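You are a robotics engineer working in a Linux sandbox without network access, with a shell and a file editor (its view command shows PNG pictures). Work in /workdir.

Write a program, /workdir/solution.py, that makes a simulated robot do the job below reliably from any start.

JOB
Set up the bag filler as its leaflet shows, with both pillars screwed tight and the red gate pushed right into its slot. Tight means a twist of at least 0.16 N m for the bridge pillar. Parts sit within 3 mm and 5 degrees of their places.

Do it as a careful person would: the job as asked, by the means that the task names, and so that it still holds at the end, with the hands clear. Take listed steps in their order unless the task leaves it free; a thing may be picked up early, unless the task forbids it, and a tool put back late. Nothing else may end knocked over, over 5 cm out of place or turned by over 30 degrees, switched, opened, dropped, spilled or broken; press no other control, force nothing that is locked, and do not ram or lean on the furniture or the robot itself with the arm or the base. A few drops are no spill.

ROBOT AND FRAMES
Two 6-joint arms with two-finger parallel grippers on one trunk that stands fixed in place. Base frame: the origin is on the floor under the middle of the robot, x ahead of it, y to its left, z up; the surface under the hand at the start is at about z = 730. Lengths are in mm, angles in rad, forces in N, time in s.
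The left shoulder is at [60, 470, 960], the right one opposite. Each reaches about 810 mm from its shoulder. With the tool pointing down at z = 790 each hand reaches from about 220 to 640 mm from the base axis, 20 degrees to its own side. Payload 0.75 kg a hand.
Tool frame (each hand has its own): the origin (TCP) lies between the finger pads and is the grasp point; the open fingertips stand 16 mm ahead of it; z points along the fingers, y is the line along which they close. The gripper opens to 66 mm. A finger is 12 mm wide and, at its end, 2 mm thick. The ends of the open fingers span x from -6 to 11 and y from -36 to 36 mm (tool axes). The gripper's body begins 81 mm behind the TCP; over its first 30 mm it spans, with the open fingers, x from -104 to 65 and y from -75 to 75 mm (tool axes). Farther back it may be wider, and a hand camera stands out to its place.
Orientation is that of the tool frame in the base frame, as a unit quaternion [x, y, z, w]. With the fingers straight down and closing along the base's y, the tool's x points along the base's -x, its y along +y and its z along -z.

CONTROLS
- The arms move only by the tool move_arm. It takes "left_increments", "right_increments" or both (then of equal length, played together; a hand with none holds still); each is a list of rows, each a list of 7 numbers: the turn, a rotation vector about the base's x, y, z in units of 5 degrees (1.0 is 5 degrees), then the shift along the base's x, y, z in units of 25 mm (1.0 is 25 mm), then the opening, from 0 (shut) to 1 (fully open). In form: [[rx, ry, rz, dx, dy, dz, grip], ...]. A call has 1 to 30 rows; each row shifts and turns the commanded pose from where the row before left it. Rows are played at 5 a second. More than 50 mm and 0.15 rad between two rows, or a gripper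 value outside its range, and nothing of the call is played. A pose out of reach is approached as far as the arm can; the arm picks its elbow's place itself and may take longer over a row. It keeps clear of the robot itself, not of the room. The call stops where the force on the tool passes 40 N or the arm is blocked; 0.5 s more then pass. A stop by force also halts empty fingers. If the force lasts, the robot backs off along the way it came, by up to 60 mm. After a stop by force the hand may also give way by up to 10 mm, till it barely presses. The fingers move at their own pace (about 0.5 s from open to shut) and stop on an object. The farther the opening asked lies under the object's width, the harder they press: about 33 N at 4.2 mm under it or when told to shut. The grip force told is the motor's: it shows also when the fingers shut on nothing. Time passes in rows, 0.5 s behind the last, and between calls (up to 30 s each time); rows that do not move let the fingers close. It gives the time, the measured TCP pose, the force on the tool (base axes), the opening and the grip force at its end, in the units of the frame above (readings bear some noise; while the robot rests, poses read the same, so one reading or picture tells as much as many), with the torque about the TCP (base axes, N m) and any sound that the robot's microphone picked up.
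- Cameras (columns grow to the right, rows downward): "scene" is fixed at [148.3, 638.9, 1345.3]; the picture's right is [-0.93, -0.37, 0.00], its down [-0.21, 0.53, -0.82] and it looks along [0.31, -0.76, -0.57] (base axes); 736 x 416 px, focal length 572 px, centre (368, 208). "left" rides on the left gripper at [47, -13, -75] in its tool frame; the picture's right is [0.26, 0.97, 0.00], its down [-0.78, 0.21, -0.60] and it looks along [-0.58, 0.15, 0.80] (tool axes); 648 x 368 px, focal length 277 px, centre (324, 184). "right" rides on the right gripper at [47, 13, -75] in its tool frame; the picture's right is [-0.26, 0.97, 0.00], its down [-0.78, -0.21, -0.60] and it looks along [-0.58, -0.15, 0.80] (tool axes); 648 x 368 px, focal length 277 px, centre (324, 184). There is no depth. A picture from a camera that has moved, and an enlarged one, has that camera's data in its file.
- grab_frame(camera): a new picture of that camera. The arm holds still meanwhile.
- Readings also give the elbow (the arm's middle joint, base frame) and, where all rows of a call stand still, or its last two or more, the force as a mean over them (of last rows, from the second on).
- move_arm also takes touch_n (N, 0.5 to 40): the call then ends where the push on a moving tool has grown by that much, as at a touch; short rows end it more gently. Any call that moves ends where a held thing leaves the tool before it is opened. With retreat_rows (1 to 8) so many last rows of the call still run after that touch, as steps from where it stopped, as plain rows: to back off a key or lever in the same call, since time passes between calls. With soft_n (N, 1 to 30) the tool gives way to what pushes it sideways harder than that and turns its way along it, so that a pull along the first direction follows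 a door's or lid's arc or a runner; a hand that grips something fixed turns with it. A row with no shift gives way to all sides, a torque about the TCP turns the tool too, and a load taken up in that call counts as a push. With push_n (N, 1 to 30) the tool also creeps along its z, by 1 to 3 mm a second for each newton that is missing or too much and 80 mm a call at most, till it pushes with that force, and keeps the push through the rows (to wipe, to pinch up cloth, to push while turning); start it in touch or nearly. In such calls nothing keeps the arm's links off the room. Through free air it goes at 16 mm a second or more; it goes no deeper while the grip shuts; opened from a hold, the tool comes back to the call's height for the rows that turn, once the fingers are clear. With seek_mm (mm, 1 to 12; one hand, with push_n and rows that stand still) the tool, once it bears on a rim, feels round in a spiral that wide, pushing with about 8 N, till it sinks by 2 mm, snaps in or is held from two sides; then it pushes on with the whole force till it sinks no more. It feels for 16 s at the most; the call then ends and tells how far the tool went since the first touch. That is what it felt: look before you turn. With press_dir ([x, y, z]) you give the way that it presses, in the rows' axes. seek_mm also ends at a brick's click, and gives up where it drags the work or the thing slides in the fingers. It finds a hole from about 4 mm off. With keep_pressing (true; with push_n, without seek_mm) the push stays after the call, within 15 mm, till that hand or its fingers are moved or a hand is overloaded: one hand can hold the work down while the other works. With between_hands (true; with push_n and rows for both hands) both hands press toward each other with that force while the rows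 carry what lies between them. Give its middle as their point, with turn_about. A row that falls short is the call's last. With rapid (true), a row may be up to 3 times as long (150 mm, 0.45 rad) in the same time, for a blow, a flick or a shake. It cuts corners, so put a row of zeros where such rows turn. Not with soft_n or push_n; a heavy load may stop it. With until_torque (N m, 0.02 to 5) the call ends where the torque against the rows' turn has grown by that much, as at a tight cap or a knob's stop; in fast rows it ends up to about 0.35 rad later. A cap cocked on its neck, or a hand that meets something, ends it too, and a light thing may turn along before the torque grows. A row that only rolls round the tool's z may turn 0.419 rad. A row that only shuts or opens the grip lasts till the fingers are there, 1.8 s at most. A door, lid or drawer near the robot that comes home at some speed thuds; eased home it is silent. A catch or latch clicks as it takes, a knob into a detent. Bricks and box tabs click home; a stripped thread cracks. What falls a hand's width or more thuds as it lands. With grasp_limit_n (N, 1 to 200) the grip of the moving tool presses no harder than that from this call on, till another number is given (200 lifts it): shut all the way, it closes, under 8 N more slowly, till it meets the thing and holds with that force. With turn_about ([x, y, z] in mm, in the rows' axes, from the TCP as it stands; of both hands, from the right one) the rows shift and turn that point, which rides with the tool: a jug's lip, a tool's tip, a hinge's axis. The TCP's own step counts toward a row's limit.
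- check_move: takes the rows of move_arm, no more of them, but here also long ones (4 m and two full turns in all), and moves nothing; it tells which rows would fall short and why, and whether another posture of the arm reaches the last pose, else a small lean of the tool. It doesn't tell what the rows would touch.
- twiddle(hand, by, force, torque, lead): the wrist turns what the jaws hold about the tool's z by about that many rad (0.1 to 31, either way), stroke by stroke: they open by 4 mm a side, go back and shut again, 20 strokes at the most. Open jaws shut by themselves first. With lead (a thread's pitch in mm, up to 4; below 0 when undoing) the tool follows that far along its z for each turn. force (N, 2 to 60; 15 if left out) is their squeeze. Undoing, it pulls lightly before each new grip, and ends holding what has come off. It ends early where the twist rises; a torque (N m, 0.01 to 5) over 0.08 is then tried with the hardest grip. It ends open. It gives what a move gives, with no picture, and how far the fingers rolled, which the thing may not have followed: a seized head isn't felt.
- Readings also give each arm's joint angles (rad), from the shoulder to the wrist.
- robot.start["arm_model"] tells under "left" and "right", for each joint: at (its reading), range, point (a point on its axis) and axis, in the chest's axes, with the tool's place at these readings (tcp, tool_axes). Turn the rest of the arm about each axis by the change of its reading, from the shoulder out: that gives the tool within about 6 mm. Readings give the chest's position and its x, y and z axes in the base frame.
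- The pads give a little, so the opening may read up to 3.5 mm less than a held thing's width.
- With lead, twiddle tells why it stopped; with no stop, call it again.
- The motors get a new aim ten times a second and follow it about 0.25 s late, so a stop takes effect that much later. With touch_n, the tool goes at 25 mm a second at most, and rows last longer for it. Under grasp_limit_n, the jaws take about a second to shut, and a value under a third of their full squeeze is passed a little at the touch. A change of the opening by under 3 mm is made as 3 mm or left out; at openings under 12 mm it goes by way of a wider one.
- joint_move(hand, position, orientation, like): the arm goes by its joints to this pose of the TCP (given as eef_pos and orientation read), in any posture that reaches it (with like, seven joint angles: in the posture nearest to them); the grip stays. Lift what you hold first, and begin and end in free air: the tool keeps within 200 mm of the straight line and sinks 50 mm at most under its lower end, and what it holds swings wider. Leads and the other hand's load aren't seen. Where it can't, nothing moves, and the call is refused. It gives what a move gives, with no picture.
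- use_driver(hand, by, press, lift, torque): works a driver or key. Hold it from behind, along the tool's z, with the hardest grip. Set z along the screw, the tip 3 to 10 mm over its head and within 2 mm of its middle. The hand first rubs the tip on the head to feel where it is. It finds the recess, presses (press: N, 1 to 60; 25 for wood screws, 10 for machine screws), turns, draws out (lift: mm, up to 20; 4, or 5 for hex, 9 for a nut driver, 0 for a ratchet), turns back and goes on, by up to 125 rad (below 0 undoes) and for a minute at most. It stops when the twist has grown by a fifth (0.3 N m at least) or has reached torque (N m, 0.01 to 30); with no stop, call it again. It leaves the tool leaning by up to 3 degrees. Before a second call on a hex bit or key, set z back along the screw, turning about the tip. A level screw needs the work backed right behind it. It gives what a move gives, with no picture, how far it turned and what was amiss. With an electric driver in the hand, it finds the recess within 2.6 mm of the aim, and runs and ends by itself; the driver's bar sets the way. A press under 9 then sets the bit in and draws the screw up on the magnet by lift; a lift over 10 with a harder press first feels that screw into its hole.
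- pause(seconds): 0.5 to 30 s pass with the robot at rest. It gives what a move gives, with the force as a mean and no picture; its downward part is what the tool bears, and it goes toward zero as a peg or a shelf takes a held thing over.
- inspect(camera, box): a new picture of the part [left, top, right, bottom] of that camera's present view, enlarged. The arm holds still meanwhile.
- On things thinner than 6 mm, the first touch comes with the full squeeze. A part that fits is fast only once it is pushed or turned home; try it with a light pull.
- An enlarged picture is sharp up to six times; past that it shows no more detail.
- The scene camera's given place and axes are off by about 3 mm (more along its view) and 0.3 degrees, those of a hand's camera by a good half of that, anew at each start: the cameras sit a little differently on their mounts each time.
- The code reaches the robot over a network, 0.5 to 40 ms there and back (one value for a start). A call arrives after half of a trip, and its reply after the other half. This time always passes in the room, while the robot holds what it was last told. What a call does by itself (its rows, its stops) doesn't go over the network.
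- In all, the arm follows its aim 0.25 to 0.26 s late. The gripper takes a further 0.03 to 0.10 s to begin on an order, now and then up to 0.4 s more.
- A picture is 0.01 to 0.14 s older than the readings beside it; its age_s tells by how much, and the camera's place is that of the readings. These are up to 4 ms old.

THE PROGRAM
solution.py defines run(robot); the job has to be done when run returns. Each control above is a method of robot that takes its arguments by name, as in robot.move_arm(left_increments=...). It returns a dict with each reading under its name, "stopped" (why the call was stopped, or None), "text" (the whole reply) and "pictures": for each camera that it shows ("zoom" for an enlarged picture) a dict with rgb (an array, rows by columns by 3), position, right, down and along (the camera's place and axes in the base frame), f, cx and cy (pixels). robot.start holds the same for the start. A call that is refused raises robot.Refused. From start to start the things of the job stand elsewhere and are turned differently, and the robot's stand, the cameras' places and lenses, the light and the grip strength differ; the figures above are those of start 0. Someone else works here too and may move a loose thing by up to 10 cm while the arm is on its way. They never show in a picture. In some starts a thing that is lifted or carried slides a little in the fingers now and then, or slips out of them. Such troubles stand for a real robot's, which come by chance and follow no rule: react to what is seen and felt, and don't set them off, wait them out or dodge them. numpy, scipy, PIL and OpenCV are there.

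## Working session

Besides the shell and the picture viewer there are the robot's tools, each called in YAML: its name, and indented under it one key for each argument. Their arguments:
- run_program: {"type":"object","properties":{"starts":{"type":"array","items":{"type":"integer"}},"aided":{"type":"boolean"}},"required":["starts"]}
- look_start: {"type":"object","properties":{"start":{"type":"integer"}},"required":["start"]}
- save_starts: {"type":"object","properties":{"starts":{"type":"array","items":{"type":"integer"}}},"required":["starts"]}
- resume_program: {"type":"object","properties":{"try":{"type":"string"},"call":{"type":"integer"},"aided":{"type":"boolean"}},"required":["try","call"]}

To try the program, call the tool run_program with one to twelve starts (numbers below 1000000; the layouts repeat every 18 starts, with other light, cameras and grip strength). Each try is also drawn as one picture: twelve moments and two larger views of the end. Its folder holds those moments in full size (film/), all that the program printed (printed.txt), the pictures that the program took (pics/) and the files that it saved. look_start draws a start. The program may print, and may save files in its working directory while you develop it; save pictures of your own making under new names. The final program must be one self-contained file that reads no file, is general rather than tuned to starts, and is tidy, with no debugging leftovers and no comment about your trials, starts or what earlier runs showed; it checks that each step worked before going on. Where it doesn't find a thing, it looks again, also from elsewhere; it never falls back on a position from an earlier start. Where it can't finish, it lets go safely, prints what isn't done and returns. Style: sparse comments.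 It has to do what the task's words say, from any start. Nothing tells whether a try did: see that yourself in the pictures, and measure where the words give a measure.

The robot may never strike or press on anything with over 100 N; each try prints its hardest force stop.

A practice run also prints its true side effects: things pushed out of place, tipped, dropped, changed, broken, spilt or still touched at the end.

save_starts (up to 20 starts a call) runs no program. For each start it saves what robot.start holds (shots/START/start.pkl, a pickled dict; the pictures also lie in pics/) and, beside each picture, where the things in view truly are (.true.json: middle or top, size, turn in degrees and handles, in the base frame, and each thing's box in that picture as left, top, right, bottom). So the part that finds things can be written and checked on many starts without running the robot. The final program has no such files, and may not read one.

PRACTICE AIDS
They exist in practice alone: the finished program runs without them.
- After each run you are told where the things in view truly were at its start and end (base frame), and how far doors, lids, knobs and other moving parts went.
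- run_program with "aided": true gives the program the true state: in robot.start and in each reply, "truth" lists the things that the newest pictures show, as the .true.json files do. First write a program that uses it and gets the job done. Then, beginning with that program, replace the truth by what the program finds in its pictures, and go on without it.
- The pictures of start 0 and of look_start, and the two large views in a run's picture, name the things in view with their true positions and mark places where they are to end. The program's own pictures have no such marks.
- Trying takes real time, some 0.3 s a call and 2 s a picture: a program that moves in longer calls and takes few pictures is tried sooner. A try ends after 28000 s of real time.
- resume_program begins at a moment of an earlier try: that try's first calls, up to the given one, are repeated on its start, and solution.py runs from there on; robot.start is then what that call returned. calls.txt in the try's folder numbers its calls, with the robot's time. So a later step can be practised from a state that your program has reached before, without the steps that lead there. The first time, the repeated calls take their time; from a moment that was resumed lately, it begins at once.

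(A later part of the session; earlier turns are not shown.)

View /workdir/tmp/a.png

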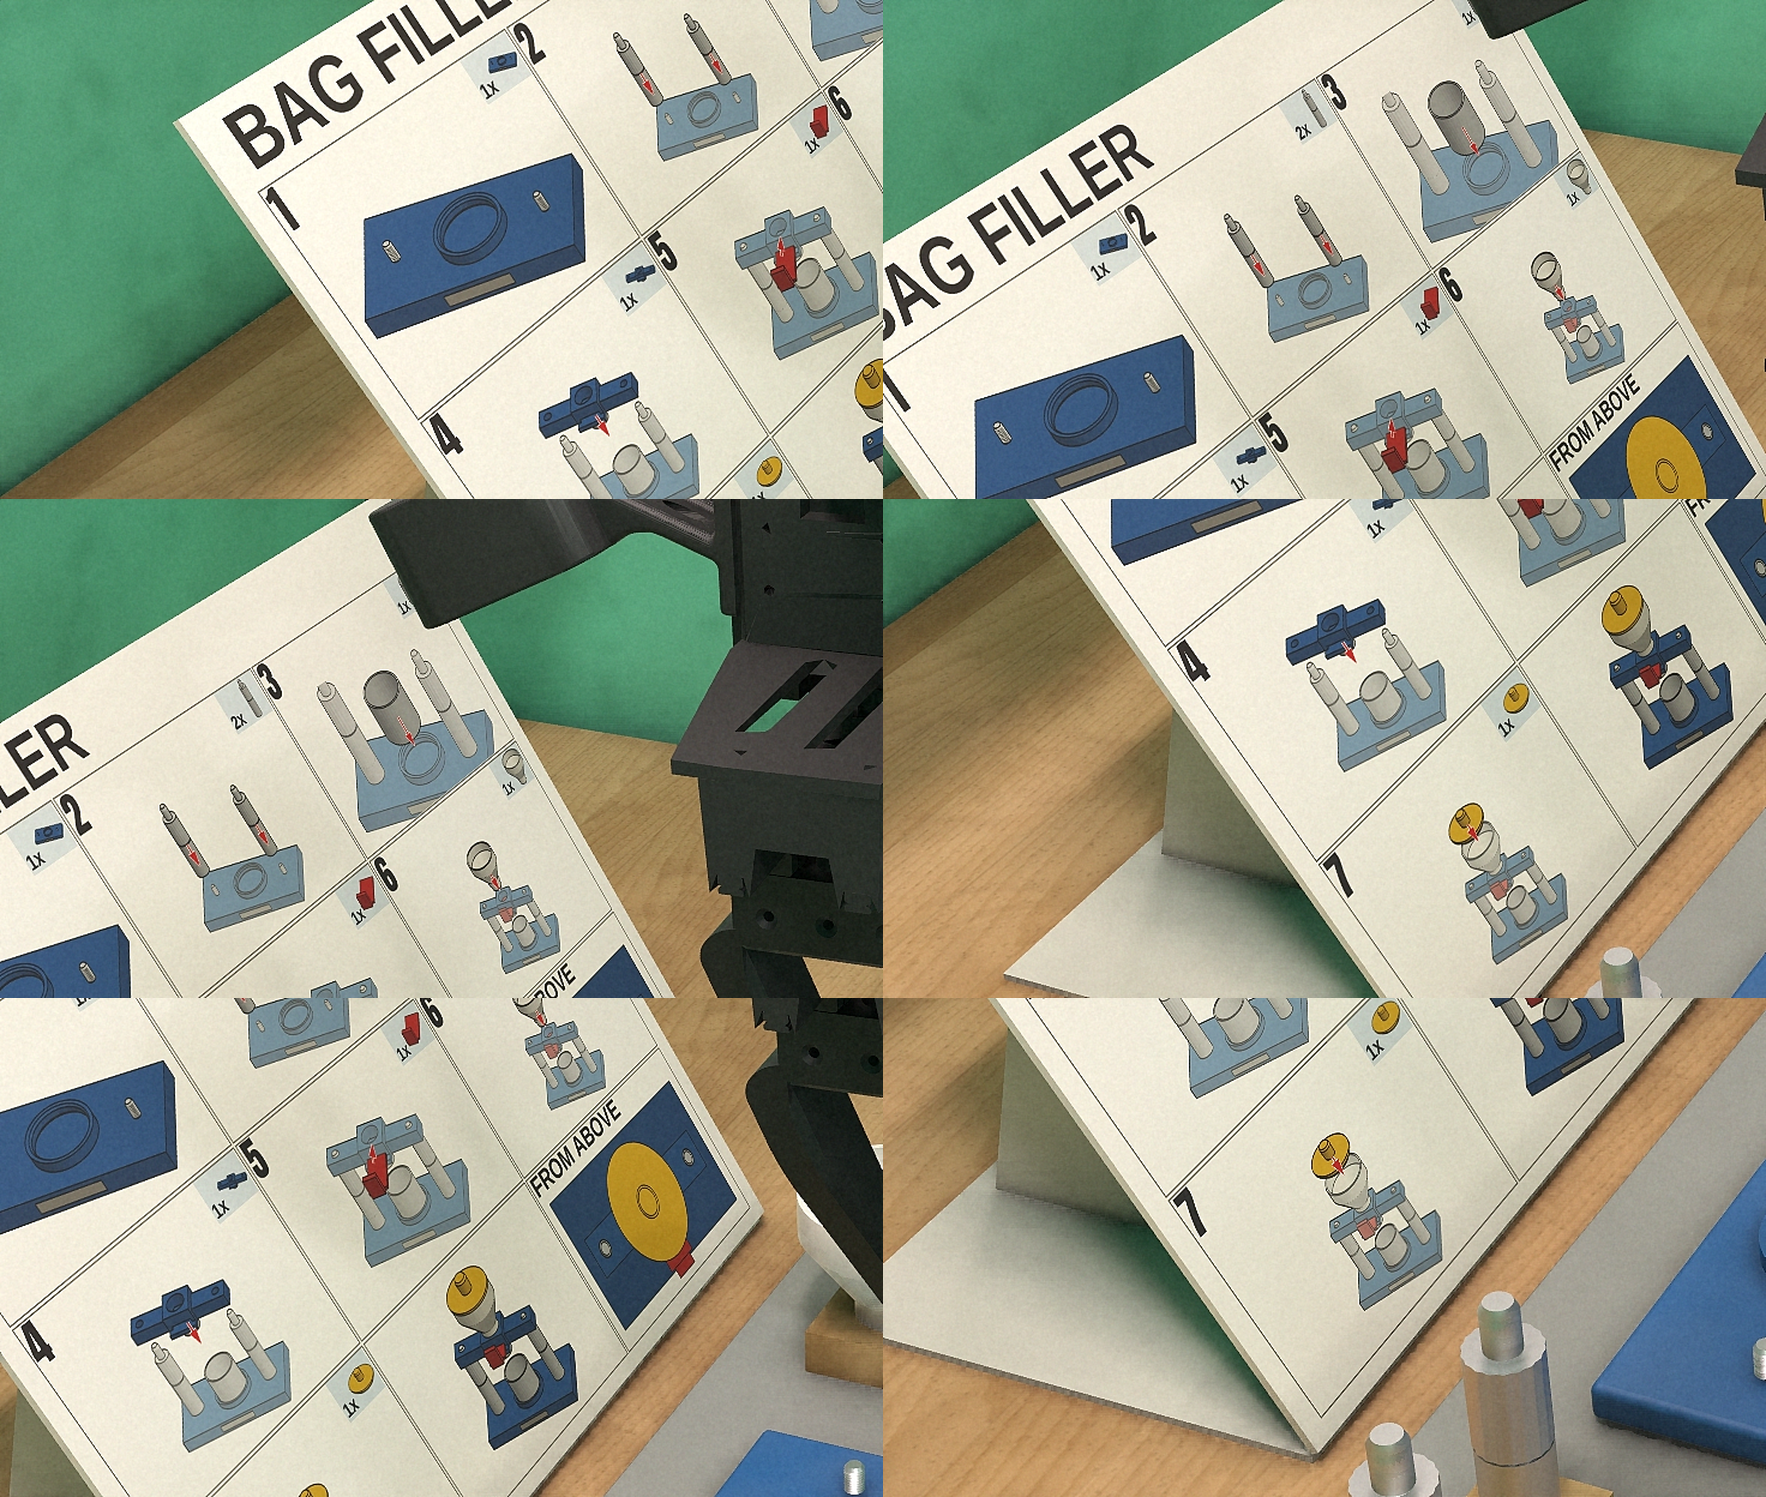

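View /workdir/tmp/b.png

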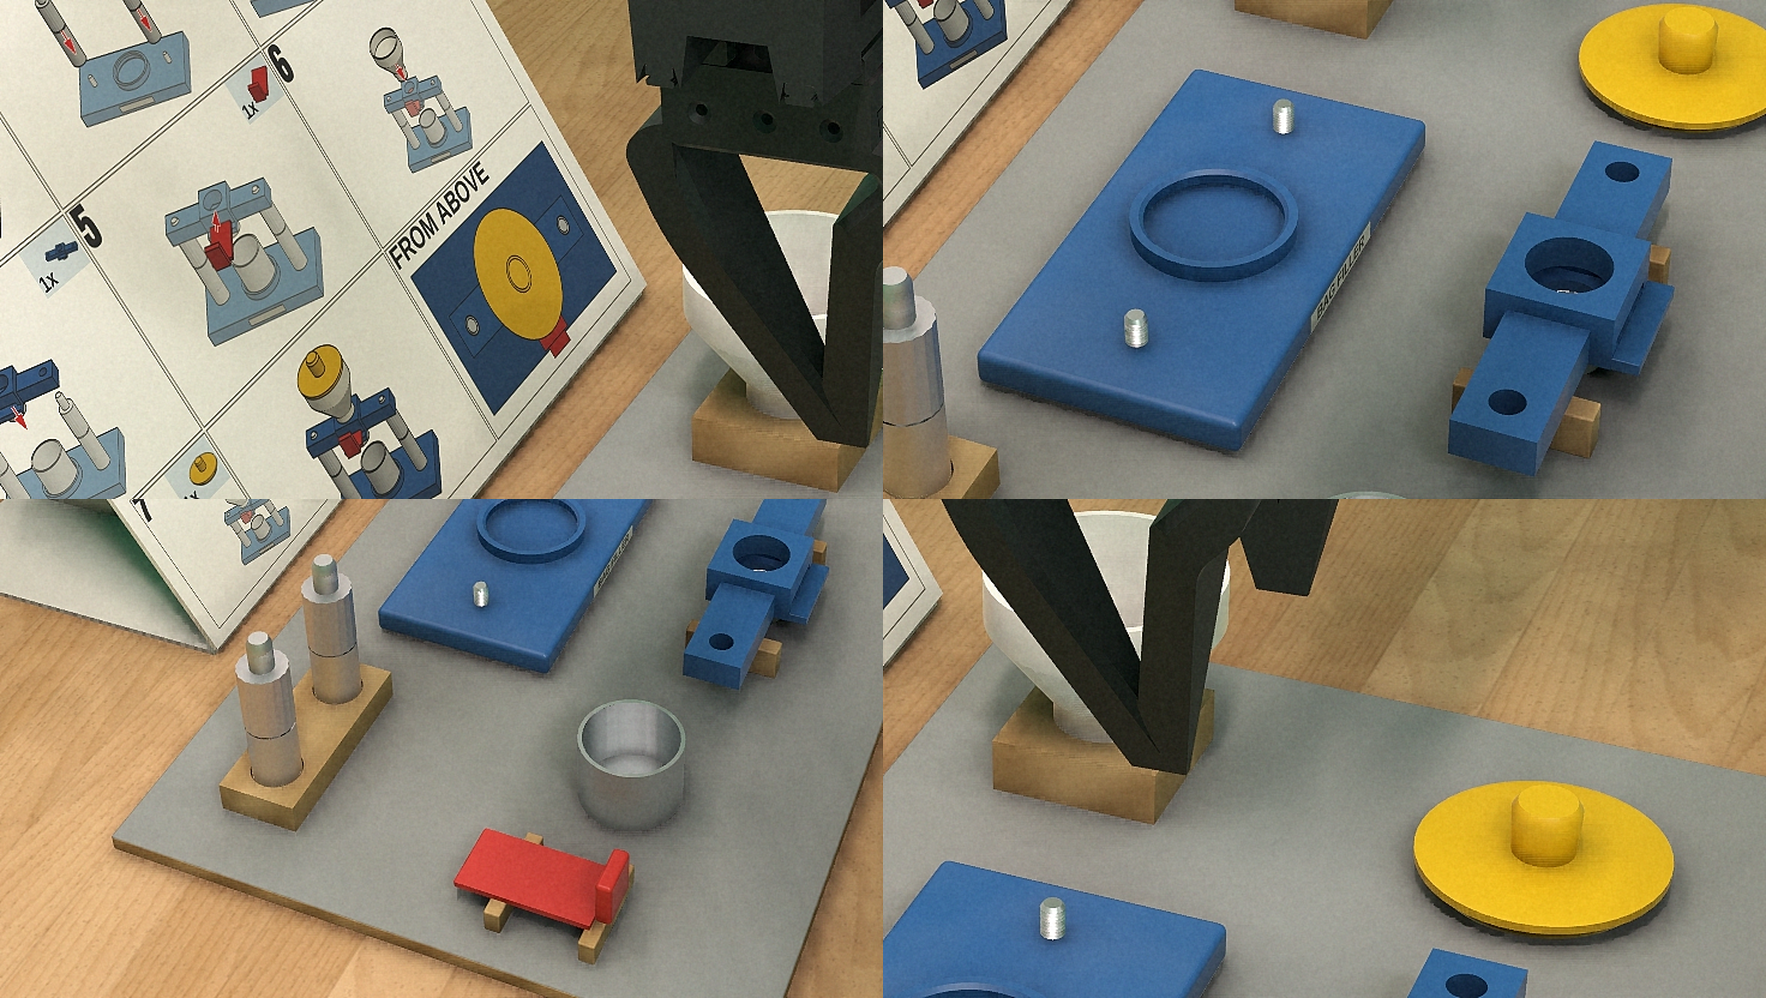

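View /workdir/tmp/c.png

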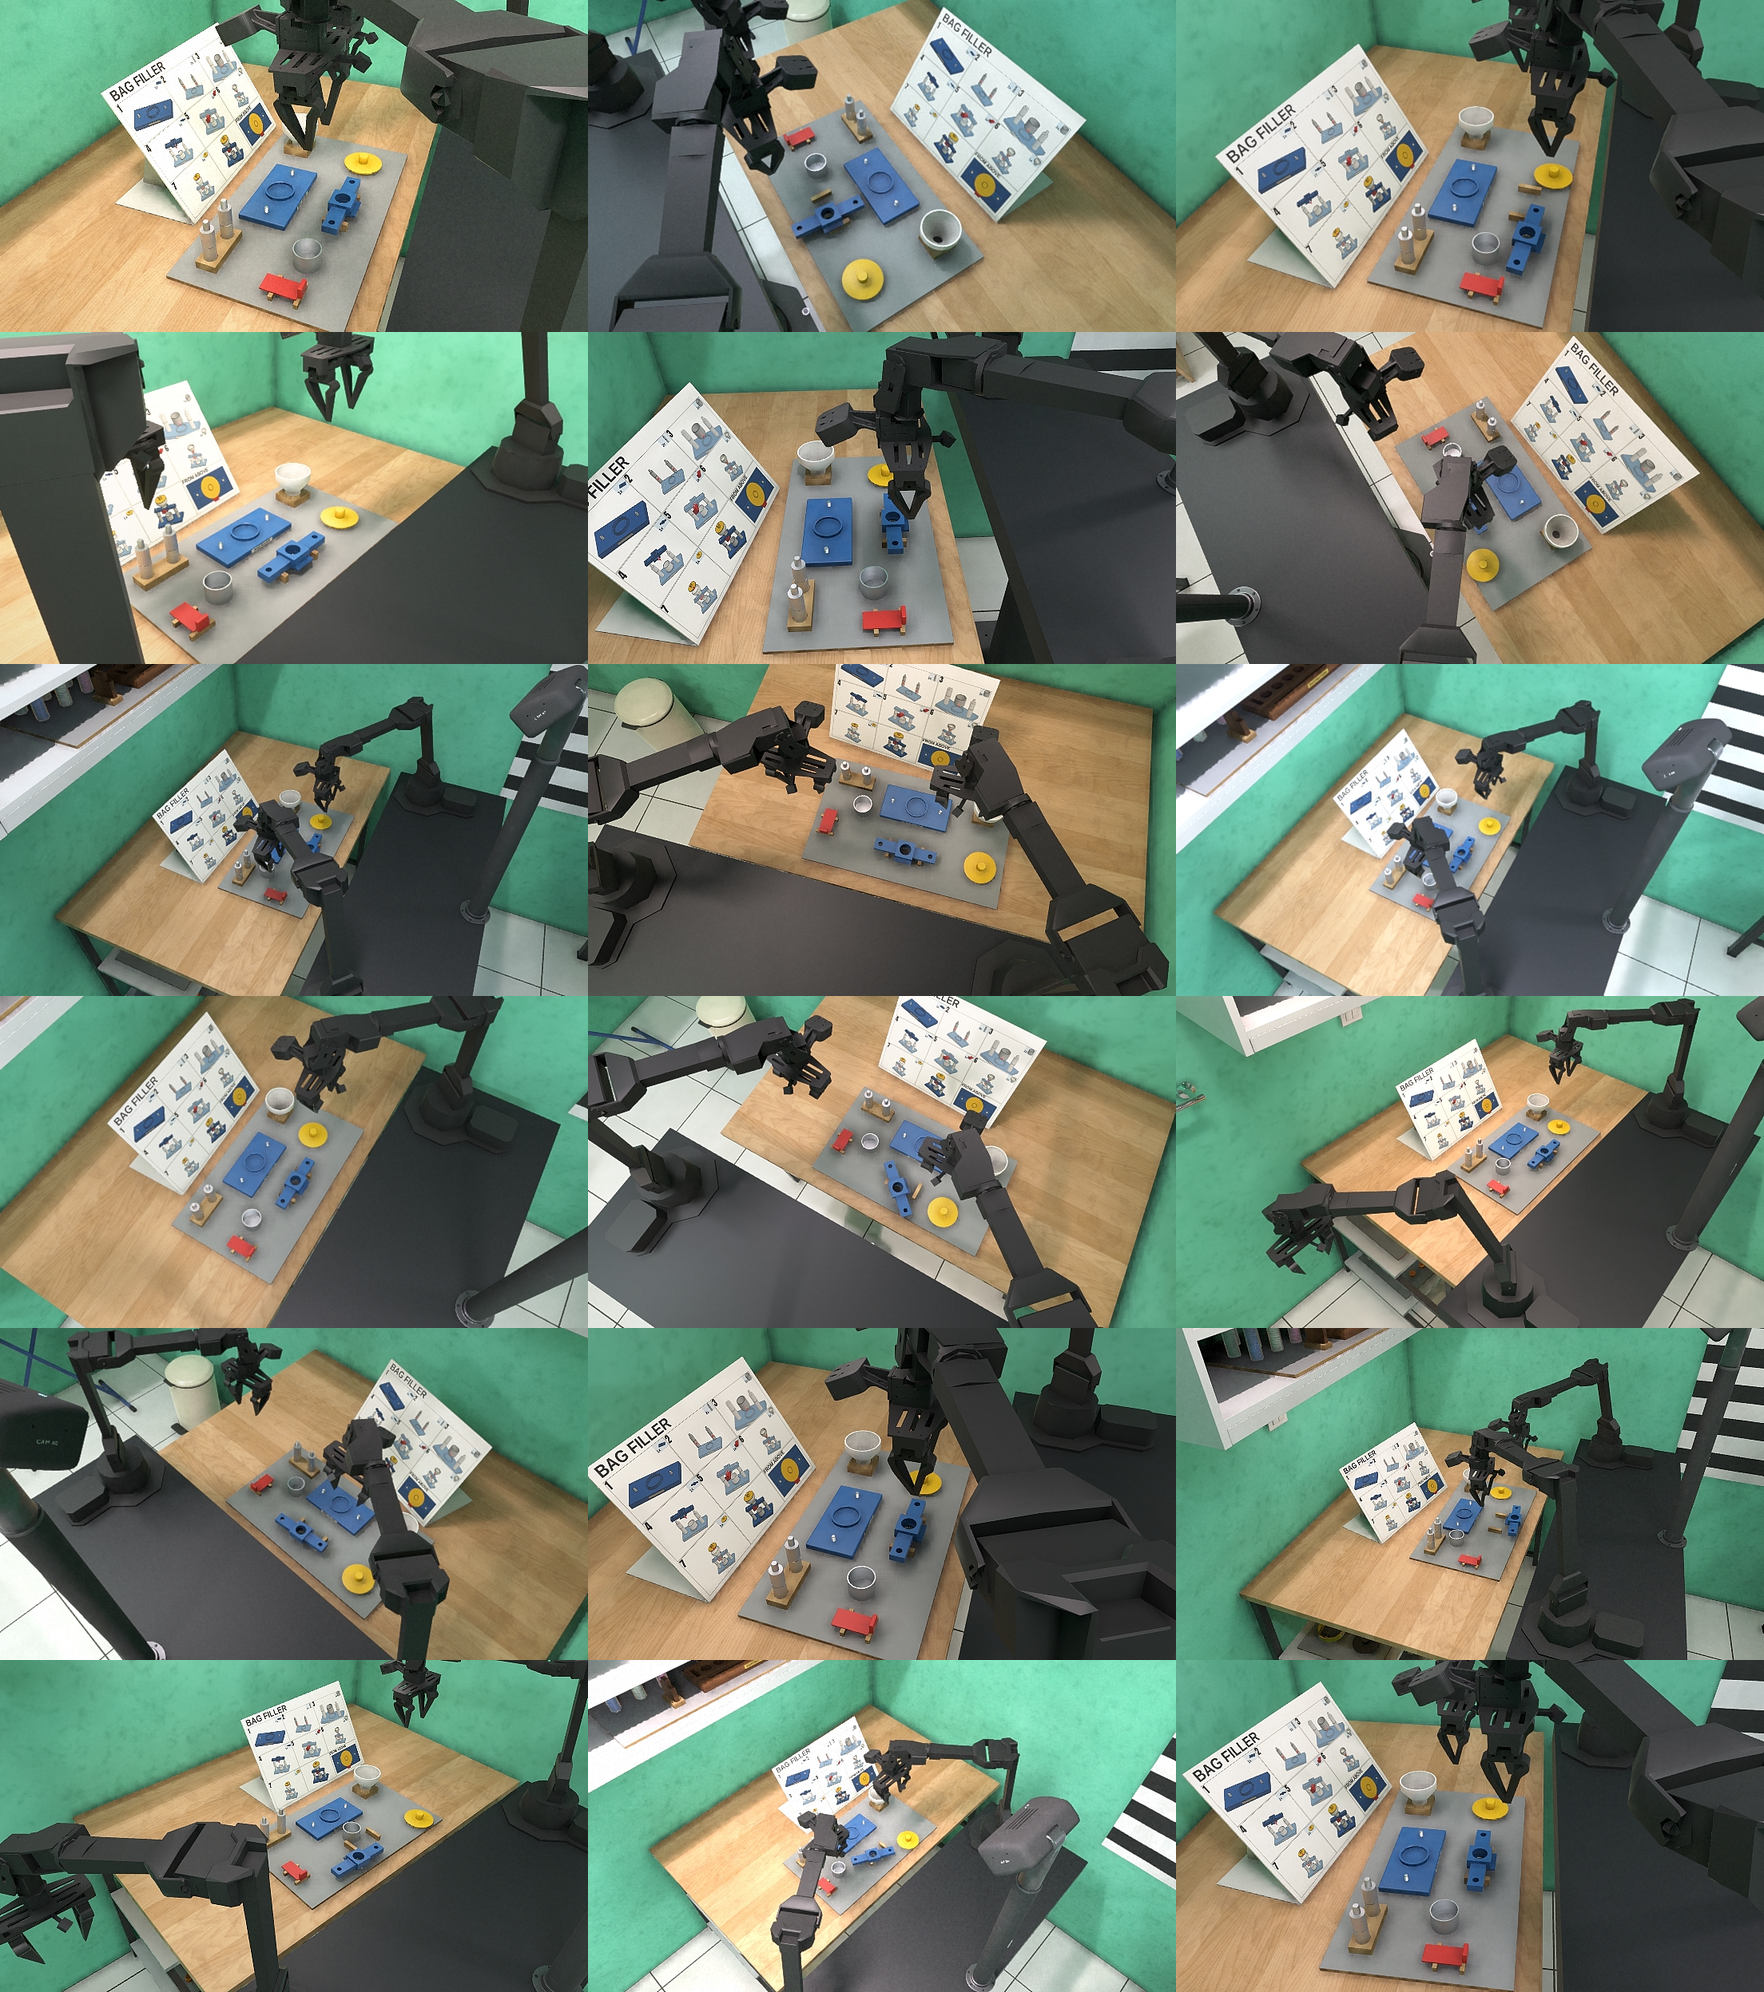

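```bash
cd /workdir; cat > t1.py <<'E'
import json,pickle,numpy as np
np.set_printoptions(precision=2,suppress=True,linewidth=200)
for i in range(18):
    th={}
    for c in ['scene','left','right']:
        for t in json.load(open(f'shots/{i}/pics/000_{c}.true.json'))['things']:
            th[(t['name'],tuple(t['centre']))]=t
    s=pickle.load(open(f'shots/{i}/start.pkl','rb'))
    p=s['pictures']['scene']
    print('==',i,'cam',p['position'],p['f'],p['rgb'].shape,'L',s['left_eef_pos'],s['left_orientation'],'R',s['right_eef_pos'],s['right_orientation'],s['chest position'], s['pictures']['left']['f'],s['pictures']['right']['f'], s['arm_model']['left']['point'][1])
    print('   '+' | '.join(f"{k[0].split()[-1]} {[int(v) for v in t['centre']]} {int(t['yaw'])}"+(f" t{t['tilt']}" if t['tilt'] else '') for k,t in sorted(th.items())))
E
python3 t1.py
```

```text
== 0 cam [ 148.3  638.9 1345.3] 571.5 (416, 736, 3) L [310.4, 169.5, 1065.4] [0.002, 1.0, 0.006, -0.004] R [376.8, -177.1, 985.6] [-0.003, 1.0, -0.005, -0.006] [0.0, 0.1, 960.0] 277.0 277.0 [60.0, 470.0, 0.0]
   leaflet [686, -122, 863] -89 | pillar [500, 105, 788] -90 | pillar [500, 165, 788] -90 | hopper [490, -240, 782] -90 | cup [342, 103, 758] 18 | base [460, -50, 753] -90 | board [400, -50, 744] -90 | bridge [320, -50, 760] -90 | cover [329, -230, 754] -117 | gate [356, 178, 763] -90
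== 1 cam [ 248.7 -489.7 1592.1] 519.0 (416, 736, 3) L [321.3, 146.8, 1045.2] [0.002, 1.0, 0.007, -0.005] R [277.7, -77.5, 1080.7] [-0.002, 1.0, -0.006, -0.004] [0.0, 0.0, 959.9] 277.0 277.0 [60.0, 470.0, 0.0]
   pillar [550, 105, 788] -90 | pillar [550, 165, 788] -90 | hopper [540, -240, 782] -90 | cup [401, 70, 758] -46 | base [510, -50, 753] -90 | board [450, -50, 744] -90 | bridge [362, -74, 759] -4 t3 | cover [358, -227, 754] 60 | gate [406, 178, 763] -90
== 2 cam [ 234.1  592.4 1418.6] 571.5 (416, 736, 3) L [274.4, 91.2, 1069.7] [0.001, 1.0, 0.007, -0.004] R [366.3, -200.0, 1032.9] [-0.002, 1.0, -0.004, -0.006] [-0.0, -0.3, 960.0] 277.0 277.0 [60.0, 470.0, 0.0]
   leaflet [695, -14, 863] -93 | pillar [500, 55, 788] -90 | pillar [500, 115, 788] -90 | hopper [490, -290, 782] -90 | cup [370, 53, 758] -90 | base [460, -100, 753] -90 | board [400, -100, 744] -90 | bridge [297, 6, 758] -94 t2 | cover [283, -206, 754] -161 | gate [355, 128, 763] -90
== 3 cam [-136.9  527.6 1325.1] 571.5 (416, 736, 3) L [374.6, 293.8, 995.7] [0.001, 1.0, 0.004, -0.006] R [280.6, -66.6, 1061.9] [-0.003, 1.0, -0.006, -0.004] [-0.1, -0.0, 959.9] 277.0 277.0 [60.0, 470.0, 0.0]
   leaflet [696, 85, 863] -85 | pillar [500, 155, 788] -90 | pillar [500, 215, 788] -90 | hopper [490, -190, 782] -90 | cup [370, 153, 758] -90 | base [460, 0, 753] -90 | board [400, 0, 744] -90 | bridge [320, 0, 760] -90 | cover [350, -190, 754] -90 | gate [356, 228, 763] -90
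== 4 cam [ 433.8  682.9 1425.6] 571.5 (416, 736, 3) L [370.2, 192.5, 1006.5] [0.001, 1.0, 0.004, -0.004] R [281.9, -61.2, 1069.0] [-0.003, 1.0, -0.007, -0.003] [0.1, -0.1, 960.1] 277.0 277.0 [60.0, 470.0, 0.0]
   pillar [550, 155, 788] -90 | pillar [550, 215, 788] -90 | hopper [540, -190, 782] -90 | cup [420, 153, 758] -90 | base [510, 0, 753] -90 | board [450, 0, 744] -90 | bridge [370, 0, 760] -90 | cover [379, -180, 754] 103 | gate [406, 228, 763] -90
== 5 cam [ 260.6 -262.6 1719.9] 454.8 (416, 736, 3) L [266.1, 113.1, 1076.2] [0.003, 1.0, 0.006, -0.004] R [340.2, -89.3, 977.1] [-0.003, 1.0, -0.007, -0.005] [-0.0, 0.0, 960.0] 277.0 277.0 [60.0, 470.0, 0.0]
   leaflet [736, -89, 863] -86 | pillar [550, 105, 788] -90 | pillar [550, 165, 788] -90 | hopper [540, -240, 782] -90 | cup [420, 103, 758] -90 | base [510, -50, 753] -90 | board [450, -50, 744] -90 | bridge [370, -50, 760] -90 | cover [330, -206, 754] -163 | gate [406, 178, 763] -90
== 6 cam [ -45.5  972.7 1983.2] 571.5 (416, 736, 3) L [381.3, 168.0, 980.8] [0.002, 1.0, 0.004, -0.006] R [328.4, -128.0, 985.6] [-0.001, 1.0, -0.005, -0.004] [0.1, -0.1, 960.0] 277.0 277.0 [60.0, 470.0, 0.0]
   pillar [550, 55, 788] -90 | pillar [550, 115, 788] -90 | hopper [540, -290, 782] -90 | cup [478, 44, 758] -121 | base [510, -100, 753] -90 | board [450, -100, 744] -90 | bridge [370, -100, 760] -90 | cover [400, -273, 754] 113 | gate [406, 128, 763] -90
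== 7 cam [  59.3 -162.7 1724.1] 463.6 (416, 736, 3) L [341.7, 87.8, 1021.8] [0.002, 1.0, 0.007, -0.004] R [374.0, -242.4, 1017.0] [-0.001, 1.0, -0.003, -0.005] [-0.2, 0.1, 960.0] 277.0 277.0 [60.0, 470.0, 0.0]
   leaflet [700, -56, 863] -96 | pillar [500, 5, 788] -90 | pillar [500, 65, 788] -90 | hopper [490, -340, 782] -90 | cup [422, -5, 758] -90 | base [460, -150, 753] -90 | board [400, -150, 744] -90 | bridge [320, -150, 760] -90 | cover [337, -355, 754] -49 | gate [356, 78, 763] -90
== 8 cam [ -96.6  807.8 2163.8] 571.5 (416, 736, 3) L [370.8, 190.8, 1009.2] [0.001, 1.0, 0.006, -0.005] R [317.7, -153.0, 1049.1] [-0.002, 1.0, -0.006, -0.005] [-0.2, 0.1, 960.1] 277.0 277.0 [60.0, 470.0, 0.0]
   pillar [550, 105, 788] -90 | pillar [550, 165, 788] -90 | hopper [540, -240, 782] -90 | cup [420, 103, 758] -90 | base [510, -50, 753] -90 | board [450, -50, 744] -90 | bridge [370, -50, 760] -90 | cover [345, -231, 754] -151 | gate [406, 178, 763] -90
== 9 cam [  51.5  376.4 1912.3] 571.5 (416, 736, 3) L [419.7, 764.8, 959.1] [-0.002, 1.0, -0.01, -0.015] R [304.2, -179.7, 1076.8] [-0.002, 1.0, -0.005, -0.004] [0.1, -0.0, 960.0] 277.0 277.0 [60.0, 470.0, 0.0]
   pillar [500, 55, 788] -90 | pillar [500, 115, 788] -90 | hopper [490, -290, 782] -90 | cup [370, 53, 758] -90 | base [460, -100, 753] -90 | board [400, -100, 744] -90 | bridge [320, -100, 760] -90 | cover [364, -270, 754] 94 | gate [356, 128, 763] -90
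== 10 cam [ 130.5 -126.5 1699.7] 419.2 (416, 736, 3) L [403.4, 247.6, 1010.3] [0.002, 1.0, 0.005, -0.006] R [390.1, -144.3, 952.5] [-0.002, 1.0, -0.005, -0.006] [0.1, 0.0, 960.0] 277.0 277.0 [60.0, 470.0, 0.0]
   leaflet [780, 2, 863] -95 | pillar [550, 105, 788] -90 | pillar [550, 165, 788] -90 | hopper [540, -240, 782] -90 | cup [436, 97, 758] -54 | base [510, -50, 753] -90 | board [450, -50, 744] -90 | bridge [355, -45, 758] 47 t2 | cover [357, -187, 754] 0 | gate [406, 178, 763] -90
== 11 cam [-262.   971.1 1904.1] 571.5 (416, 736, 3) L [422.0, 763.1, 978.5] [-0.003, 1.0, -0.011, -0.015] R [360.0, -211.4, 1029.8] [-0.003, 1.0, -0.004, -0.005] [-0.0, -0.0, 959.8] 277.0 277.0 [60.0, 470.0, 0.0]
   pillar [500, 55, 788] -90 | pillar [500, 115, 788] -90 | hopper [490, -290, 782] -90 | cup [400, 45, 758] -56 | base [460, -100, 753] -90 | board [400, -100, 744] -90 | bridge [320, -100, 760] -90 | cover [376, -280, 754] 176 | gate [355, 128, 763] -90
== 12 cam [-194.4 -443.4 1858.2] 571.5 (416, 736, 3) L [370.9, 268.8, 1043.9] [0.001, 1.0, 0.003, -0.006] R [337.2, -102.5, 1027.9] [-0.003, 1.0, -0.006, -0.004] [0.1, 0.2, 960.0] 277.0 277.0 [60.0, 470.0, 0.0]
   leaflet [729, -43, 863] -106 | pillar [500, 155, 788] -90 | pillar [500, 215, 788] -90 | hopper [490, -190, 782] -90 | cup [415, 139, 758] 178 | base [460, 0, 753] -90 | board [400, 0, 744] -90 | bridge [309, 14, 760] 95 | cover [313, -189, 754] 116 | gate [356, 228, 763] -90
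== 13 cam [ 180.1  525.  1424.8] 569.2 (416, 736, 3) L [279.9, 69.1, 1057.7] [0.002, 1.0, 0.007, -0.004] R [325.8, -135.4, 1055.3] [-0.002, 1.0, -0.006, -0.004] [-0.1, 0.1, 960.0] 277.0 277.0 [60.0, 470.0, 0.0]
   pillar [500, 55, 788] -90 | pillar [500, 115, 788] -90 | hopper [490, -290, 782] -90 | cup [370, 53, 758] -90 | base [460, -100, 753] -90 | board [400, -100, 744] -90 | bridge [320, -100, 760] -90 | cover [337, -270, 754] 86 | gate [355, 128, 763] -90
== 14 cam [  24.7 1283.9 1795.2] 571.5 (416, 736, 3) L [368.9, 193.6, 1001.8] [0.002, 1.0, 0.004, -0.007] R [334.7, -109.3, 975.0] [-0.002, 1.0, -0.006, -0.004] [-0.2, 0.0, 959.9] 277.0 277.0 [60.0, 470.0, 0.0]
   pillar [550, 155, 788] -90 | pillar [550, 215, 788] -90 | hopper [540, -190, 782] -90 | cup [484, 145, 758] -78 | base [510, 0, 753] -90 | board [450, 0, 744] -90 | bridge [324, -16, 758] 99 | cover [423, -192, 754] 70 | gate [406, 228, 763] -90
== 15 cam [-235.9  680.4 1628.5] 571.5 (416, 736, 3) L [356.5, 676.9, 991.6] [0.0, 1.0, -0.007, -0.013] R [410.3, -294.5, 1055.2] [-0.001, 1.0, -0.002, -0.007] [-0.0, -0.1, 960.0] 277.0 277.0 [60.0, 470.0, 0.0]
   leaflet [752, -209, 863] -88 | pillar [550, 55, 788] -90 | pillar [550, 115, 788] -90 | hopper [540, -290, 782] -90 | cup [413, -93, 758] -105 | base [510, -100, 753] -90 | board [450, -100, 744] -90 | bridge [325, -22, 758] 87 | cover [333, -304, 754] 166 | gate [406, 128, 763] -90
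== 16 cam [-315.5  540.1 2208.9] 571.5 (416, 736, 3) L [335.7, 109.3, 1027.8] [0.002, 1.0, 0.007, -0.004] R [357.1, -216.2, 1054.8] [-0.002, 1.0, -0.005, -0.005] [0.0, -0.1, 960.0] 277.0 277.0 [60.0, 470.0, 0.0]
   leaflet [739, -247, 863] -91 | pillar [550, 5, 788] -90 | pillar [550, 65, 788] -90 | hopper [540, -340, 782] -90 | cup [420, 3, 758] -90 | base [510, -150, 753] -90 | board [450, -150, 744] -90 | bridge [373, -129, 760] 62 | cover [329, -283, 754] 90 | gate [406, 78, 763] -90
== 17 cam [ 258.3  579.6 1387.1] 571.5 (416, 736, 3) L [275.4, 88.1, 1078.3] [0.002, 1.0, 0.007, -0.004] R [378.2, -175.2, 977.2] [-0.002, 1.0, -0.005, -0.005] [-0.0, 0.2, 960.1] 277.0 277.0 [60.0, 470.0, 0.0]
   leaflet [711, -185, 863] -99 | pillar [500, 55, 788] -90 | pillar [500, 115, 788] -90 | hopper [490, -290, 782] -90 | cup [370, 53, 758] -90 | base [460, -100, 753] -90 | board [400, -100, 744] -90 | bridge [320, -100, 760] -90 | cover [322, -298, 754] 116 | gate [356, 128, 763] -90
```

```bash
cd /workdir; cat > solution.py <<'E'
import numpy as np, pickle, os, sys
from scipy.spatial.transform import Rotation as Ro
np.set_printoptions(precision=2,suppress=True,linewidth=200)
def run(robot):
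    print(os.getcwd(), os.path.exists('/workdir/t1.py'), sys.version)
    s=robot.start
    cmd={h:[np.array(s[h+'_eef_pos']),Ro.from_quat(s[h+'_orientation'])] for h in('left','right')}
    def mv(h,p,R=None,g=1,n=None,**k):
        p=np.array(p,float); R=R or cmd[h][1]
        d=p-cmd[h][0]; w=(R*cmd[h][1].inv()).as_rotvec()
        n=n or int(max(1,np.ceil(np.linalg.norm(d)/25),np.ceil(np.linalg.norm(w)/0.1)))
        r=robot.move_arm(**{h+'_increments':[list(w/n/np.radians(5))+list(d/n/25)+[g]]*n},**k)
        cmd[h]=[p,R]
        print(h,p,'t',r['t'],'err',np.array(r[h+'_eef_pos'])-p,np.degrees((Ro.from_quat(r[h+'_orientation'])*R.inv()).as_rotvec()),'F',r[h+'_force'],r[h+'_moment'],r['stopped'],list(r['pictures']))
        return r
    D=Ro.from_quat([0,1,0,0])
    r=mv('right',[330,-400,1000],D); print(r['text']); print(r['right_eef_pos'],r['right_orientation'],r['right_joint angles'])
    mv('left',[420,50,950],D)
    for i in range(3): mv('left',[420,50,950])
    for i in range(8): mv('left',[420+i+1,50,950])
    for i in range(8): mv('left',[428-i-1,50,950])
    for i in range(8): mv('left',[420,50+i+1,950])
    for i in range(8): mv('left',[420,58-i-1,950])
    for i in range(8): mv('left',[420,50,950-i-1])
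    for i in range(8): mv('left',[420,50,942+i+1])
    r=robot.grab_frame(camera='left'); print(r['text']); print({k:v for k,v in r['pictures']['left'].items() if k!='rgb'})
    print(robot.check_move(left_increments=[[0,0,0,0,-10,0,1]])['text'])
E
```

```text
(no output)
```

run_program:
  starts: [0]
  aided: true

```text
start 0: the program ran to its end; ended at 41 s after 55 calls; force stops 0; side effects: none; picture: runs/003_start0/film.png
truly, at the start (base frame, mm): catch cup middle [342.0, 103.0, 758.0], turned 18.0 degrees; hopper bridge middle [320.0, -50.0, 760.0], turned -90.0 degrees; slide gate middle [356.0, 178.0, 763.0], turned -90.0 degrees; button hopper middle [490.0, -240.0, 782.0], turned -90.0 degrees; hopper cover middle [329.0, -230.0, 754.0], turned -117.0 degrees; bridge pillar middle [500.0, 165.0, 788.0], turned -90.0 degrees; bridge pillar middle [500.0, 105.0, 788.0], turned -90.0 degrees; filler base middle [460.0, -50.0, 753.0], turned -90.0 degrees; filler board middle [400.0, -50.0, 744.0], turned -90.0 degrees; bag filler leaflet middle [686.0, -122.0, 863.0], turned -89.0 degrees
truly, at the end (base frame, mm): catch cup middle [342.0, 103.0, 758.0], turned 18.0 degrees; hopper bridge middle [320.0, -50.0, 760.0], turned -90.0 degrees; slide gate middle [356.0, 178.0, 763.0], turned -90.0 degrees; button hopper middle [490.0, -240.0, 782.0], turned -90.0 degrees; hopper cover middle [329.0, -230.0, 754.0], turned -117.0 degrees; bridge pillar middle [500.0, 165.0, 788.0], turned -90.0 degrees; bridge pillar middle [500.0, 105.0, 788.0], turned -90.0 degrees; filler base middle [460.0, -50.0, 753.0], turned -90.0 degrees; filler board middle [400.0, -50.0, 744.0], turned -90.0 degrees; bag filler leaflet middle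 [686.0, -122.0, 863.0], turned -89.0 degrees
4] F [-8.5, 10.7, -3.6] [-0.18, -0.17, 0.0] None []
left [420.  51. 950.] t 29.2 err [ 0.4  2.9 -2.7] [0.11 0.   0.34] F [-10.6, 13.6, -4.0] [-0.19, -0.19, 0.0] None []
left [420.  50. 950.] t 29.9 err [ 0.3  2.7 -2.6] [0.11 0.   0.34] F [-11.1, 14.5, -3.6] [-0.18, -0.22, -0.01] None []
left [420.  50. 949.] t 30.6 err [ 0.1  2.4 -1.6] [0.11 0.   0.34] F [-6.7, 8.1, -1.2] [0.05, 0.01, -0.03] None []
left [420.  50. 948.] t 31.3 err [ 0.4  1.9 -0.6] [-0.11 -0.11  0.34] F [4.0, -3.0, 3.1] [0.17, 0.18, -0.01] None []
left [420.  50. 947.] t 32.0 err [0.6 1.6 0.1] [-0.11 -0.23  0.34] F [3.7, -4.1, 3.4] [0.2, 0.16, 0.0] None []
left [420.  50. 946.] t 32.7 err [ 0.1  1.9 -1. ] [ 0.   -0.11  0.34] F [4.0, -6.1, 3.7] [0.16, 0.15, -0.02] None []
left [420.  50. 945.] t 33.4 err [ 0.3  1.7 -0.5] [ 0.   -0.11  0.34] F [4.3, -5.2, 4.2] [0.18, 0.16, -0.03] None []
left [420.  50. 944.] t 34.1 err [ 0.1  2.2 -2.4] [0.11 0.   0.34] F [6.9, -6.9, 4.5] [0.21, 0.18, -0.01] None []
left [420.  50. 943.] t 34.9 err [-0.4  2.7 -4. ] [0.34 0.11 0.23] F [2.3, -2.8, 0.9] [0.16, 0.13, -0.01] None []
left [420.  50. 942.] t 35.6 err [-0.5  2.5 -4.3] [0.23 0.11 0.23] F [7.0, -6.8, 2.8] [0.24, 0.18, 0.01] None []
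left [420.  50. 943.] t 36.3 err [-0.5  2.5 -5.4] [0.23 0.11 0.23] F [3.4, -3.4, 0.4] [0.01, 0.07, -0.02] None []
left [420.  50. 944.] t 37.0 err [-0.6  2.5 -6.4] [0.34 0.11 0.23] F [0.7, 0.3, -0.7] [-0.11, -0.12, -0.02] None []
left [420.  50. 945.] t 37.7 err [-0.9  2.8 -7.4] [0.34 0.23 0.23] F [-2.3, 3.1, -2.1] [-0.19, -0.17, 0.0] None []
left [420.  50. 946.] t 38.4 err [-1.   2.9 -6.4] [0.34 0.23 0.23] F [-7.0, 8.6, -3.4] [-0.16, -0.16, -0.04] None []
left [420.  50. 947.] t 39.1 err [-0.9  3.1 -6.3] [0.34 0.23 0.23] F [-8.6, 9.5, -4.5] [-0.21, -0.19, -0.03] None []
left [420.  50. 948.] t 39.8 err [-1.2  3.  -6.4] [0.34 0.34 0.23] F [-8.6, 10.0, -2.9] [-0.21, -0.17, 0.0] None []
left [420.  50. 949.] t 40.5 err [-1.3  3.2 -7.1] [0.46 0.34 0.23] F [-8.3, 10.7, -4.0] [-0.17, -0.17, -0.02] None []
left [420.  50. 950.] t 41.3 err [-1.3  3.3 -7.1] [0.46 0.34 0.23] F [-7.8, 9.0, -3.8] [-0.21, -0.13, -0.02] None []
taken
{'position': array([ 372.1,   40.4, 1018.8]), 'right': array([-0.26,  0.97,  0.01]), 'down': array([0.78, 0.2 , 0.59]), 'along': array([ 0.57,  0.16, -0.8 ]), 'f': 277.0, 'cx': 324.0, 'cy': 184.0, 'age_s': 0.039}
left hand would fall short: row 1 (row 1: the arm is stretched; short by 218.0 mm and 0.0 rad; no clear posture reaches the last pose from here)
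```

```bash
cd /workdir; cat runs/003*/printed.txt; ls runs/003*/pics
```

```text
/workdir/runs/003_start0 True 3.13.15 (main, Aug  5 2026, 12:25:43) [GCC 15.3.0]
right [ 330. -400. 1000.] t 2.5 err [2.2 2.9 1.2] [ 0.34  0.23 -0.23] F [6.3, 2.3, 1.3] [0.0, -0.11, -0.02] None []
t: 2.5
left_eef_pos: [310.4, 169.5, 1065.4]
left_orientation: [0.002, 1.0, 0.006, -0.004]
left_force: [0.9, -0.9, -0.2]
left_moment: [-0.07, 0.07, 0.01]
left_grip_width: 66.0
left_gripper_force: 0.1
left_joint angles: [0.876, 0.117, 0.0, 1.407, 0.0, 1.634, 0.873]
left_elbow: [119.9, 397.0, 1251.0]
right_eef_pos: [332.2, -397.1, 1001.2]
right_orientation: [0.002, 1.0, 0.003, -0.002]
right_force: [6.3, 2.3, 1.3]
right_moment: [0.0, -0.11, -0.02]
right_grip_width: 66.0
right_gripper_force: 0.0
right_joint angles: [0.257, -0.23, 0.0, 2.019, 0.007, 1.356, 0.257]
right_elbow: [50.0, -473.0, 1266.0]
right joints allow a turn about the tool's z of: [2.793, -3.316]
chest position: [0.0, 0.1, 960.0]
chest axes: [[1.0, 0.0, 0.0], [0.0, 1.0, 0.0], [0.0, 0.0, 1.0]]
[332.2, -397.1, 1001.2] [0.002, 1.0, 0.003, -0.002] [0.257, -0.23, 0.0, 2.019, 0.007, 1.356, 0.257]
left [420.  50. 950.] t 4.8 err [-4.   1.6 -2. ] [ 0.34  0.23 -0.11] F [-5.5, 6.0, -0.9] [0.1, 0.11, -0.05] None []
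left [420.  50. 950.] t 5.5 err [-3.3  1.  -2.1] [0.11 0.   0.  ] F [1.3, -1.3, 1.2] [0.21, 0.14, -0.04] None []
left [420.  50. 950.] t 6.2 err [-3.3  1.  -2.2] [0.11 0.   0.  ] F [1.4, -1.2, 2.0] [0.2, 0.14, 0.0] None []
left [420.  50. 950.] t 6.9 err [-3.3  1.  -2.3] [0.11 0.   0.  ] F [1.5, -0.5, 2.6] [0.2, 0.17, -0.03] None []
left [421.  50. 950.] t 7.6 err [-4.3  1.  -2.3] [0.11 0.   0.  ] F [-7.5, 8.3, -1.4] [0.0, -0.04, -0.02] None []
left [422.  50. 950.] t 8.3 err [-3.2  0.9 -2.1] [0.11 0.   0.23] F [-11.7, 14.1, -3.6] [-0.17, -0.16, -0.01] None []
left [423.  50. 950.] t 9.0 err [-3.7  0.9 -1.9] [ 0.11 -0.11  0.23] F [-12.1, 14.0, -5.1] [-0.2, -0.16, 0.01] None []
left [424.  50. 950.] t 9.7 err [-3.6  1.5 -1.6] [ 0.   -0.11  0.34] F [-11.7, 13.4, -4.5] [-0.24, -0.2, 0.0] None []
left [425.  50. 950.] t 10.4 err [-3.   0.8 -1.8] [ 0.   -0.11  0.34] F [-11.3, 14.0, -3.8] [-0.21, -0.15, 0.02] None []
left [426.  50. 950.] t 11.2 err [-2.9  1.7 -1.2] [0.11 0.   0.34] F [-11.9, 14.3, -4.0] [-0.16, -0.18, 0.0] None []
left [427.  50. 950.] t 11.9 err [-3.2  2.3 -2. ] [0.11 0.   0.34] F [-12.5, 14.1, -5.0] [-0.15, -0.09, -0.01] None []
left [428.  50. 950.] t 12.6 err [-2.8  2.2 -1.7] [0.11 0.   0.34] F [-12.0, 14.1, -4.1] [-0.16, -0.19, 0.01] None []
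left [427.  50. 950.] t 13.3 err [-1.7  2.2 -1.7] [0.11 0.   0.34] F [-4.5, 4.2, -0.5] [0.06, 0.02, 0.02] None []
left [426.  50. 950.] t 14.0 err [-0.7  2.1 -1.7] [0.11 0.   0.34] F [0.0, 0.8, 0.8] [0.12, 0.14, -0.01] None []
left [425.  50. 950.] t 14.9 err [-0.9  2.4 -6.5] [0.46 0.23 0.34] F [5.2, -7.1, 2.1] [0.11, 0.09, 0.02] None []
left [424.  50. 950.] t 15.6 err [ 0.1  2.4 -6.6] [0.46 0.23 0.34] F [6.1, -7.0, 1.4] [0.09, 0.06, -0.06] None []
left [423.  50. 950.] t 16.3 err [ 0.3  1.9 -6.9] [0.46 0.34 0.34] F [8.8, -9.6, 2.9] [0.23, 0.14, -0.02] None []
left [422.  50. 950.] t 17.1 err [  0.2   2.3 -11.5] [0.69 0.46 0.34] F [12.8, -13.7, 3.5] [0.2, 0.19, -0.03] None []
left [421.  50. 950.] t 17.8 err [  1.1   2.4 -11.5] [0.69 0.46 0.34] F [9.8, -10.6, 1.7] [0.06, 0.04, -0.04] None []
left [420.  50. 950.] t 18.5 err [ -0.4   2.5 -15.8] [1.15 0.92 0.23] F [16.0, -17.2, 1.5] [0.21, 0.17, -0.03] None []
left [420.  51. 950.] t 19.2 err [ -0.7   1.6 -15.8] [1.15 0.92 0.23] F [14.5, -17.2, 3.1] [0.21, 0.16, 0.0] None []
left [420.  52. 950.] t 19.9 err [ -1.4   1.4 -15.7] [1.15 0.8  0.23] F [14.8, -17.4, 2.0] [0.19, 0.1, 0.0] None []
left [420.  53. 950.] t 20.6 err [ -1.4   0.5 -15.6] [1.15 0.8  0.23] F [11.7, -14.3, 0.7] [0.13, 0.09, -0.01] None []
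left [420.  54. 950.] t 21.3 err [ -2.    0.1 -15.7] [1.15 0.92 0.23] F [15.2, -17.3, 1.4] [0.2, 0.18, 0.02] None []
left [420.  55. 950.] t 22.0 err [ -2.3  -0.4 -15.5] [1.15 0.92 0.23] F [14.8, -17.4, 2.7] [0.18, 0.13, 0.01] None []
left [420.  56. 950.] t 22.8 err [ -2.8   0.  -14.7] [1.15 0.8  0.23] F [13.7, -16.2, 1.7] [0.19, 0.17, 0.03] None []
left [420.  57. 950.] t 23.5 err [ -2.    0.8 -15.4] [1.15 0.8  0.23] F [13.6, -16.5, 2.4] [0.19, 0.14, 0.0] None []
left [420.  58. 950.] t 24.2 err [ -2.1   0.2 -15.1] [1.15 0.8  0.23] F [14.1, -17.5, 2.3] [0.19, 0.18, 0.0] None []
left [420.  57. 950.] t 24.9 err [ -2.1   1.3 -15. ] [1.15 0.8  0.23] F [10.0, -11.9, 0.0] [0.1, 0.06, -0.01] None []
left [420.  56. 950.] t 25.6 err [ -2.1   2.5 -15.1] [1.15 0.8  0.23] F [0.5, -0.2, -4.7] [-0.18, -0.11, 0.02] None []
left [420.  55. 950.] t 26.3 err [ -1.7   3.  -12.7] [0.92 0.69 0.34] F [-2.3, 3.3, -4.2] [-0.16, -0.14, -0.04] None []
left [420.  54. 950.] t 27.0 err [ -1.2   3.6 -10.3] [0.69 0.46 0.34] F [-5.0, 6.4, -5.0] [-0.16, -0.15, -0.01] None []
left [420.  53. 950.] t 27.7 err [-0.8  2.6 -5.4] [0.34 0.23 0.34] F [-8.8, 10.4, -3.6] [-0.17, -0.13, 0.01] None []
left [420.  52. 950.] t 28.4 err [-0.8  3.4 -5. ] [0.34 0.23 0.34] F [-8.5, 10.7, -3.6] [-0.18, -0.17, 0.0] None []
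left [420.  51. 950.] t 29.2 err [ 0.4  2.9 -2.7] [0.11 0.   0.34] F [-10.6, 13.6, -4.0] [-0.19, -0.19, 0.0] None []
left [420.  50. 950.] t 29.9 err [ 0.3  2.7 -2.6] [0.11 0.   0.34] F [-11.1, 14.5, -3.6] [-0.18, -0.22, -0.01] None []
left [420.  50. 949.] t 30.6 err [ 0.1  2.4 -1.6] [0.11 0.   0.34] F [-6.7, 8.1, -1.2] [0.05, 0.01, -0.03] None []
left [420.  50. 948.] t 31.3 err [ 0.4  1.9 -0.6] [-0.11 -0.11  0.34] F [4.0, -3.0, 3.1] [0.17, 0.18, -0.01] None []
left [420.  50. 947.] t 32.0 err [0.6 1.6 0.1] [-0.11 -0.23  0.34] F [3.7, -4.1, 3.4] [0.2, 0.16, 0.0] None []
left [420.  50. 946.] t 32.7 err [ 0.1  1.9 -1. ] [ 0.   -0.11  0.34] F [4.0, -6.1, 3.7] [0.16, 0.15, -0.02] None []
left [420.  50. 945.] t 33.4 err [ 0.3  1.7 -0.5] [ 0.   -0.11  0.34] F [4.3, -5.2, 4.2] [0.18, 0.16, -0.03] None []
left [420.  50. 944.] t 34.1 err [ 0.1  2.2 -2.4] [0.11 0.   0.34] F [6.9, -6.9, 4.5] [0.21, 0.18, -0.01] None []
left [420.  50. 943.] t 34.9 err [-0.4  2.7 -4. ] [0.34 0.11 0.23] F [2.3, -2.8, 0.9] [0.16, 0.13, -0.01] None []
left [420.  50. 942.] t 35.6 err [-0.5  2.5 -4.3] [0.23 0.11 0.23] F [7.0, -6.8, 2.8] [0.24, 0.18, 0.01] None []
left [420.  50. 943.] t 36.3 err [-0.5  2.5 -5.4] [0.23 0.11 0.23] F [3.4, -3.4, 0.4] [0.01, 0.07, -0.02] None []
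left [420.  50. 944.] t 37.0 err [-0.6  2.5 -6.4] [0.34 0.11 0.23] F [0.7, 0.3, -0.7] [-0.11, -0.12, -0.02] None []
left [420.  50. 945.] t 37.7 err [-0.9  2.8 -7.4] [0.34 0.23 0.23] F [-2.3, 3.1, -2.1] [-0.19, -0.17, 0.0] None []
left [420.  50. 946.] t 38.4 err [-1.   2.9 -6.4] [0.34 0.23 0.23] F [-7.0, 8.6, -3.4] [-0.16, -0.16, -0.04] None []
left [420.  50. 947.] t 39.1 err [-0.9  3.1 -6.3] [0.34 0.23 0.23] F [-8.6, 9.5, -4.5] [-0.21, -0.19, -0.03] None []
left [420.  50. 948.] t 39.8 err [-1.2  3.  -6.4] [0.34 0.34 0.23] F [-8.6, 10.0, -2.9] [-0.21, -0.17, 0.0] None []
left [420.  50. 949.] t 40.5 err [-1.3  3.2 -7.1] [0.46 0.34 0.23] F [-8.3, 10.7, -4.0] [-0.17, -0.17, -0.02] None []
left [420.  50. 950.] t 41.3 err [-1.3  3.3 -7.1] [0.46 0.34 0.23] F [-7.8, 9.0, -3.8] [-0.21, -0.13, -0.02] None []
taken
{'position': array([ 372.1,   40.4, 1018.8]), 'right': array([-0.26,  0.97,  0.01]), 'down': array([0.78, 0.2 , 0.59]), 'along': array([ 0.57,  0.16, -0.8 ]), 'f': 277.0, 'cx': 324.0, 'cy': 184.0, 'age_s': 0.039}
left hand would fall short: row 1 (row 1: the arm is stretched; short by 218.0 mm and 0.0 rad; no clear posture reaches the last pose from here)
000_left.json
000_left.png
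000_right.json
000_right.png
000_scene.json
000_scene.png
061_left.json
061_left.png
```

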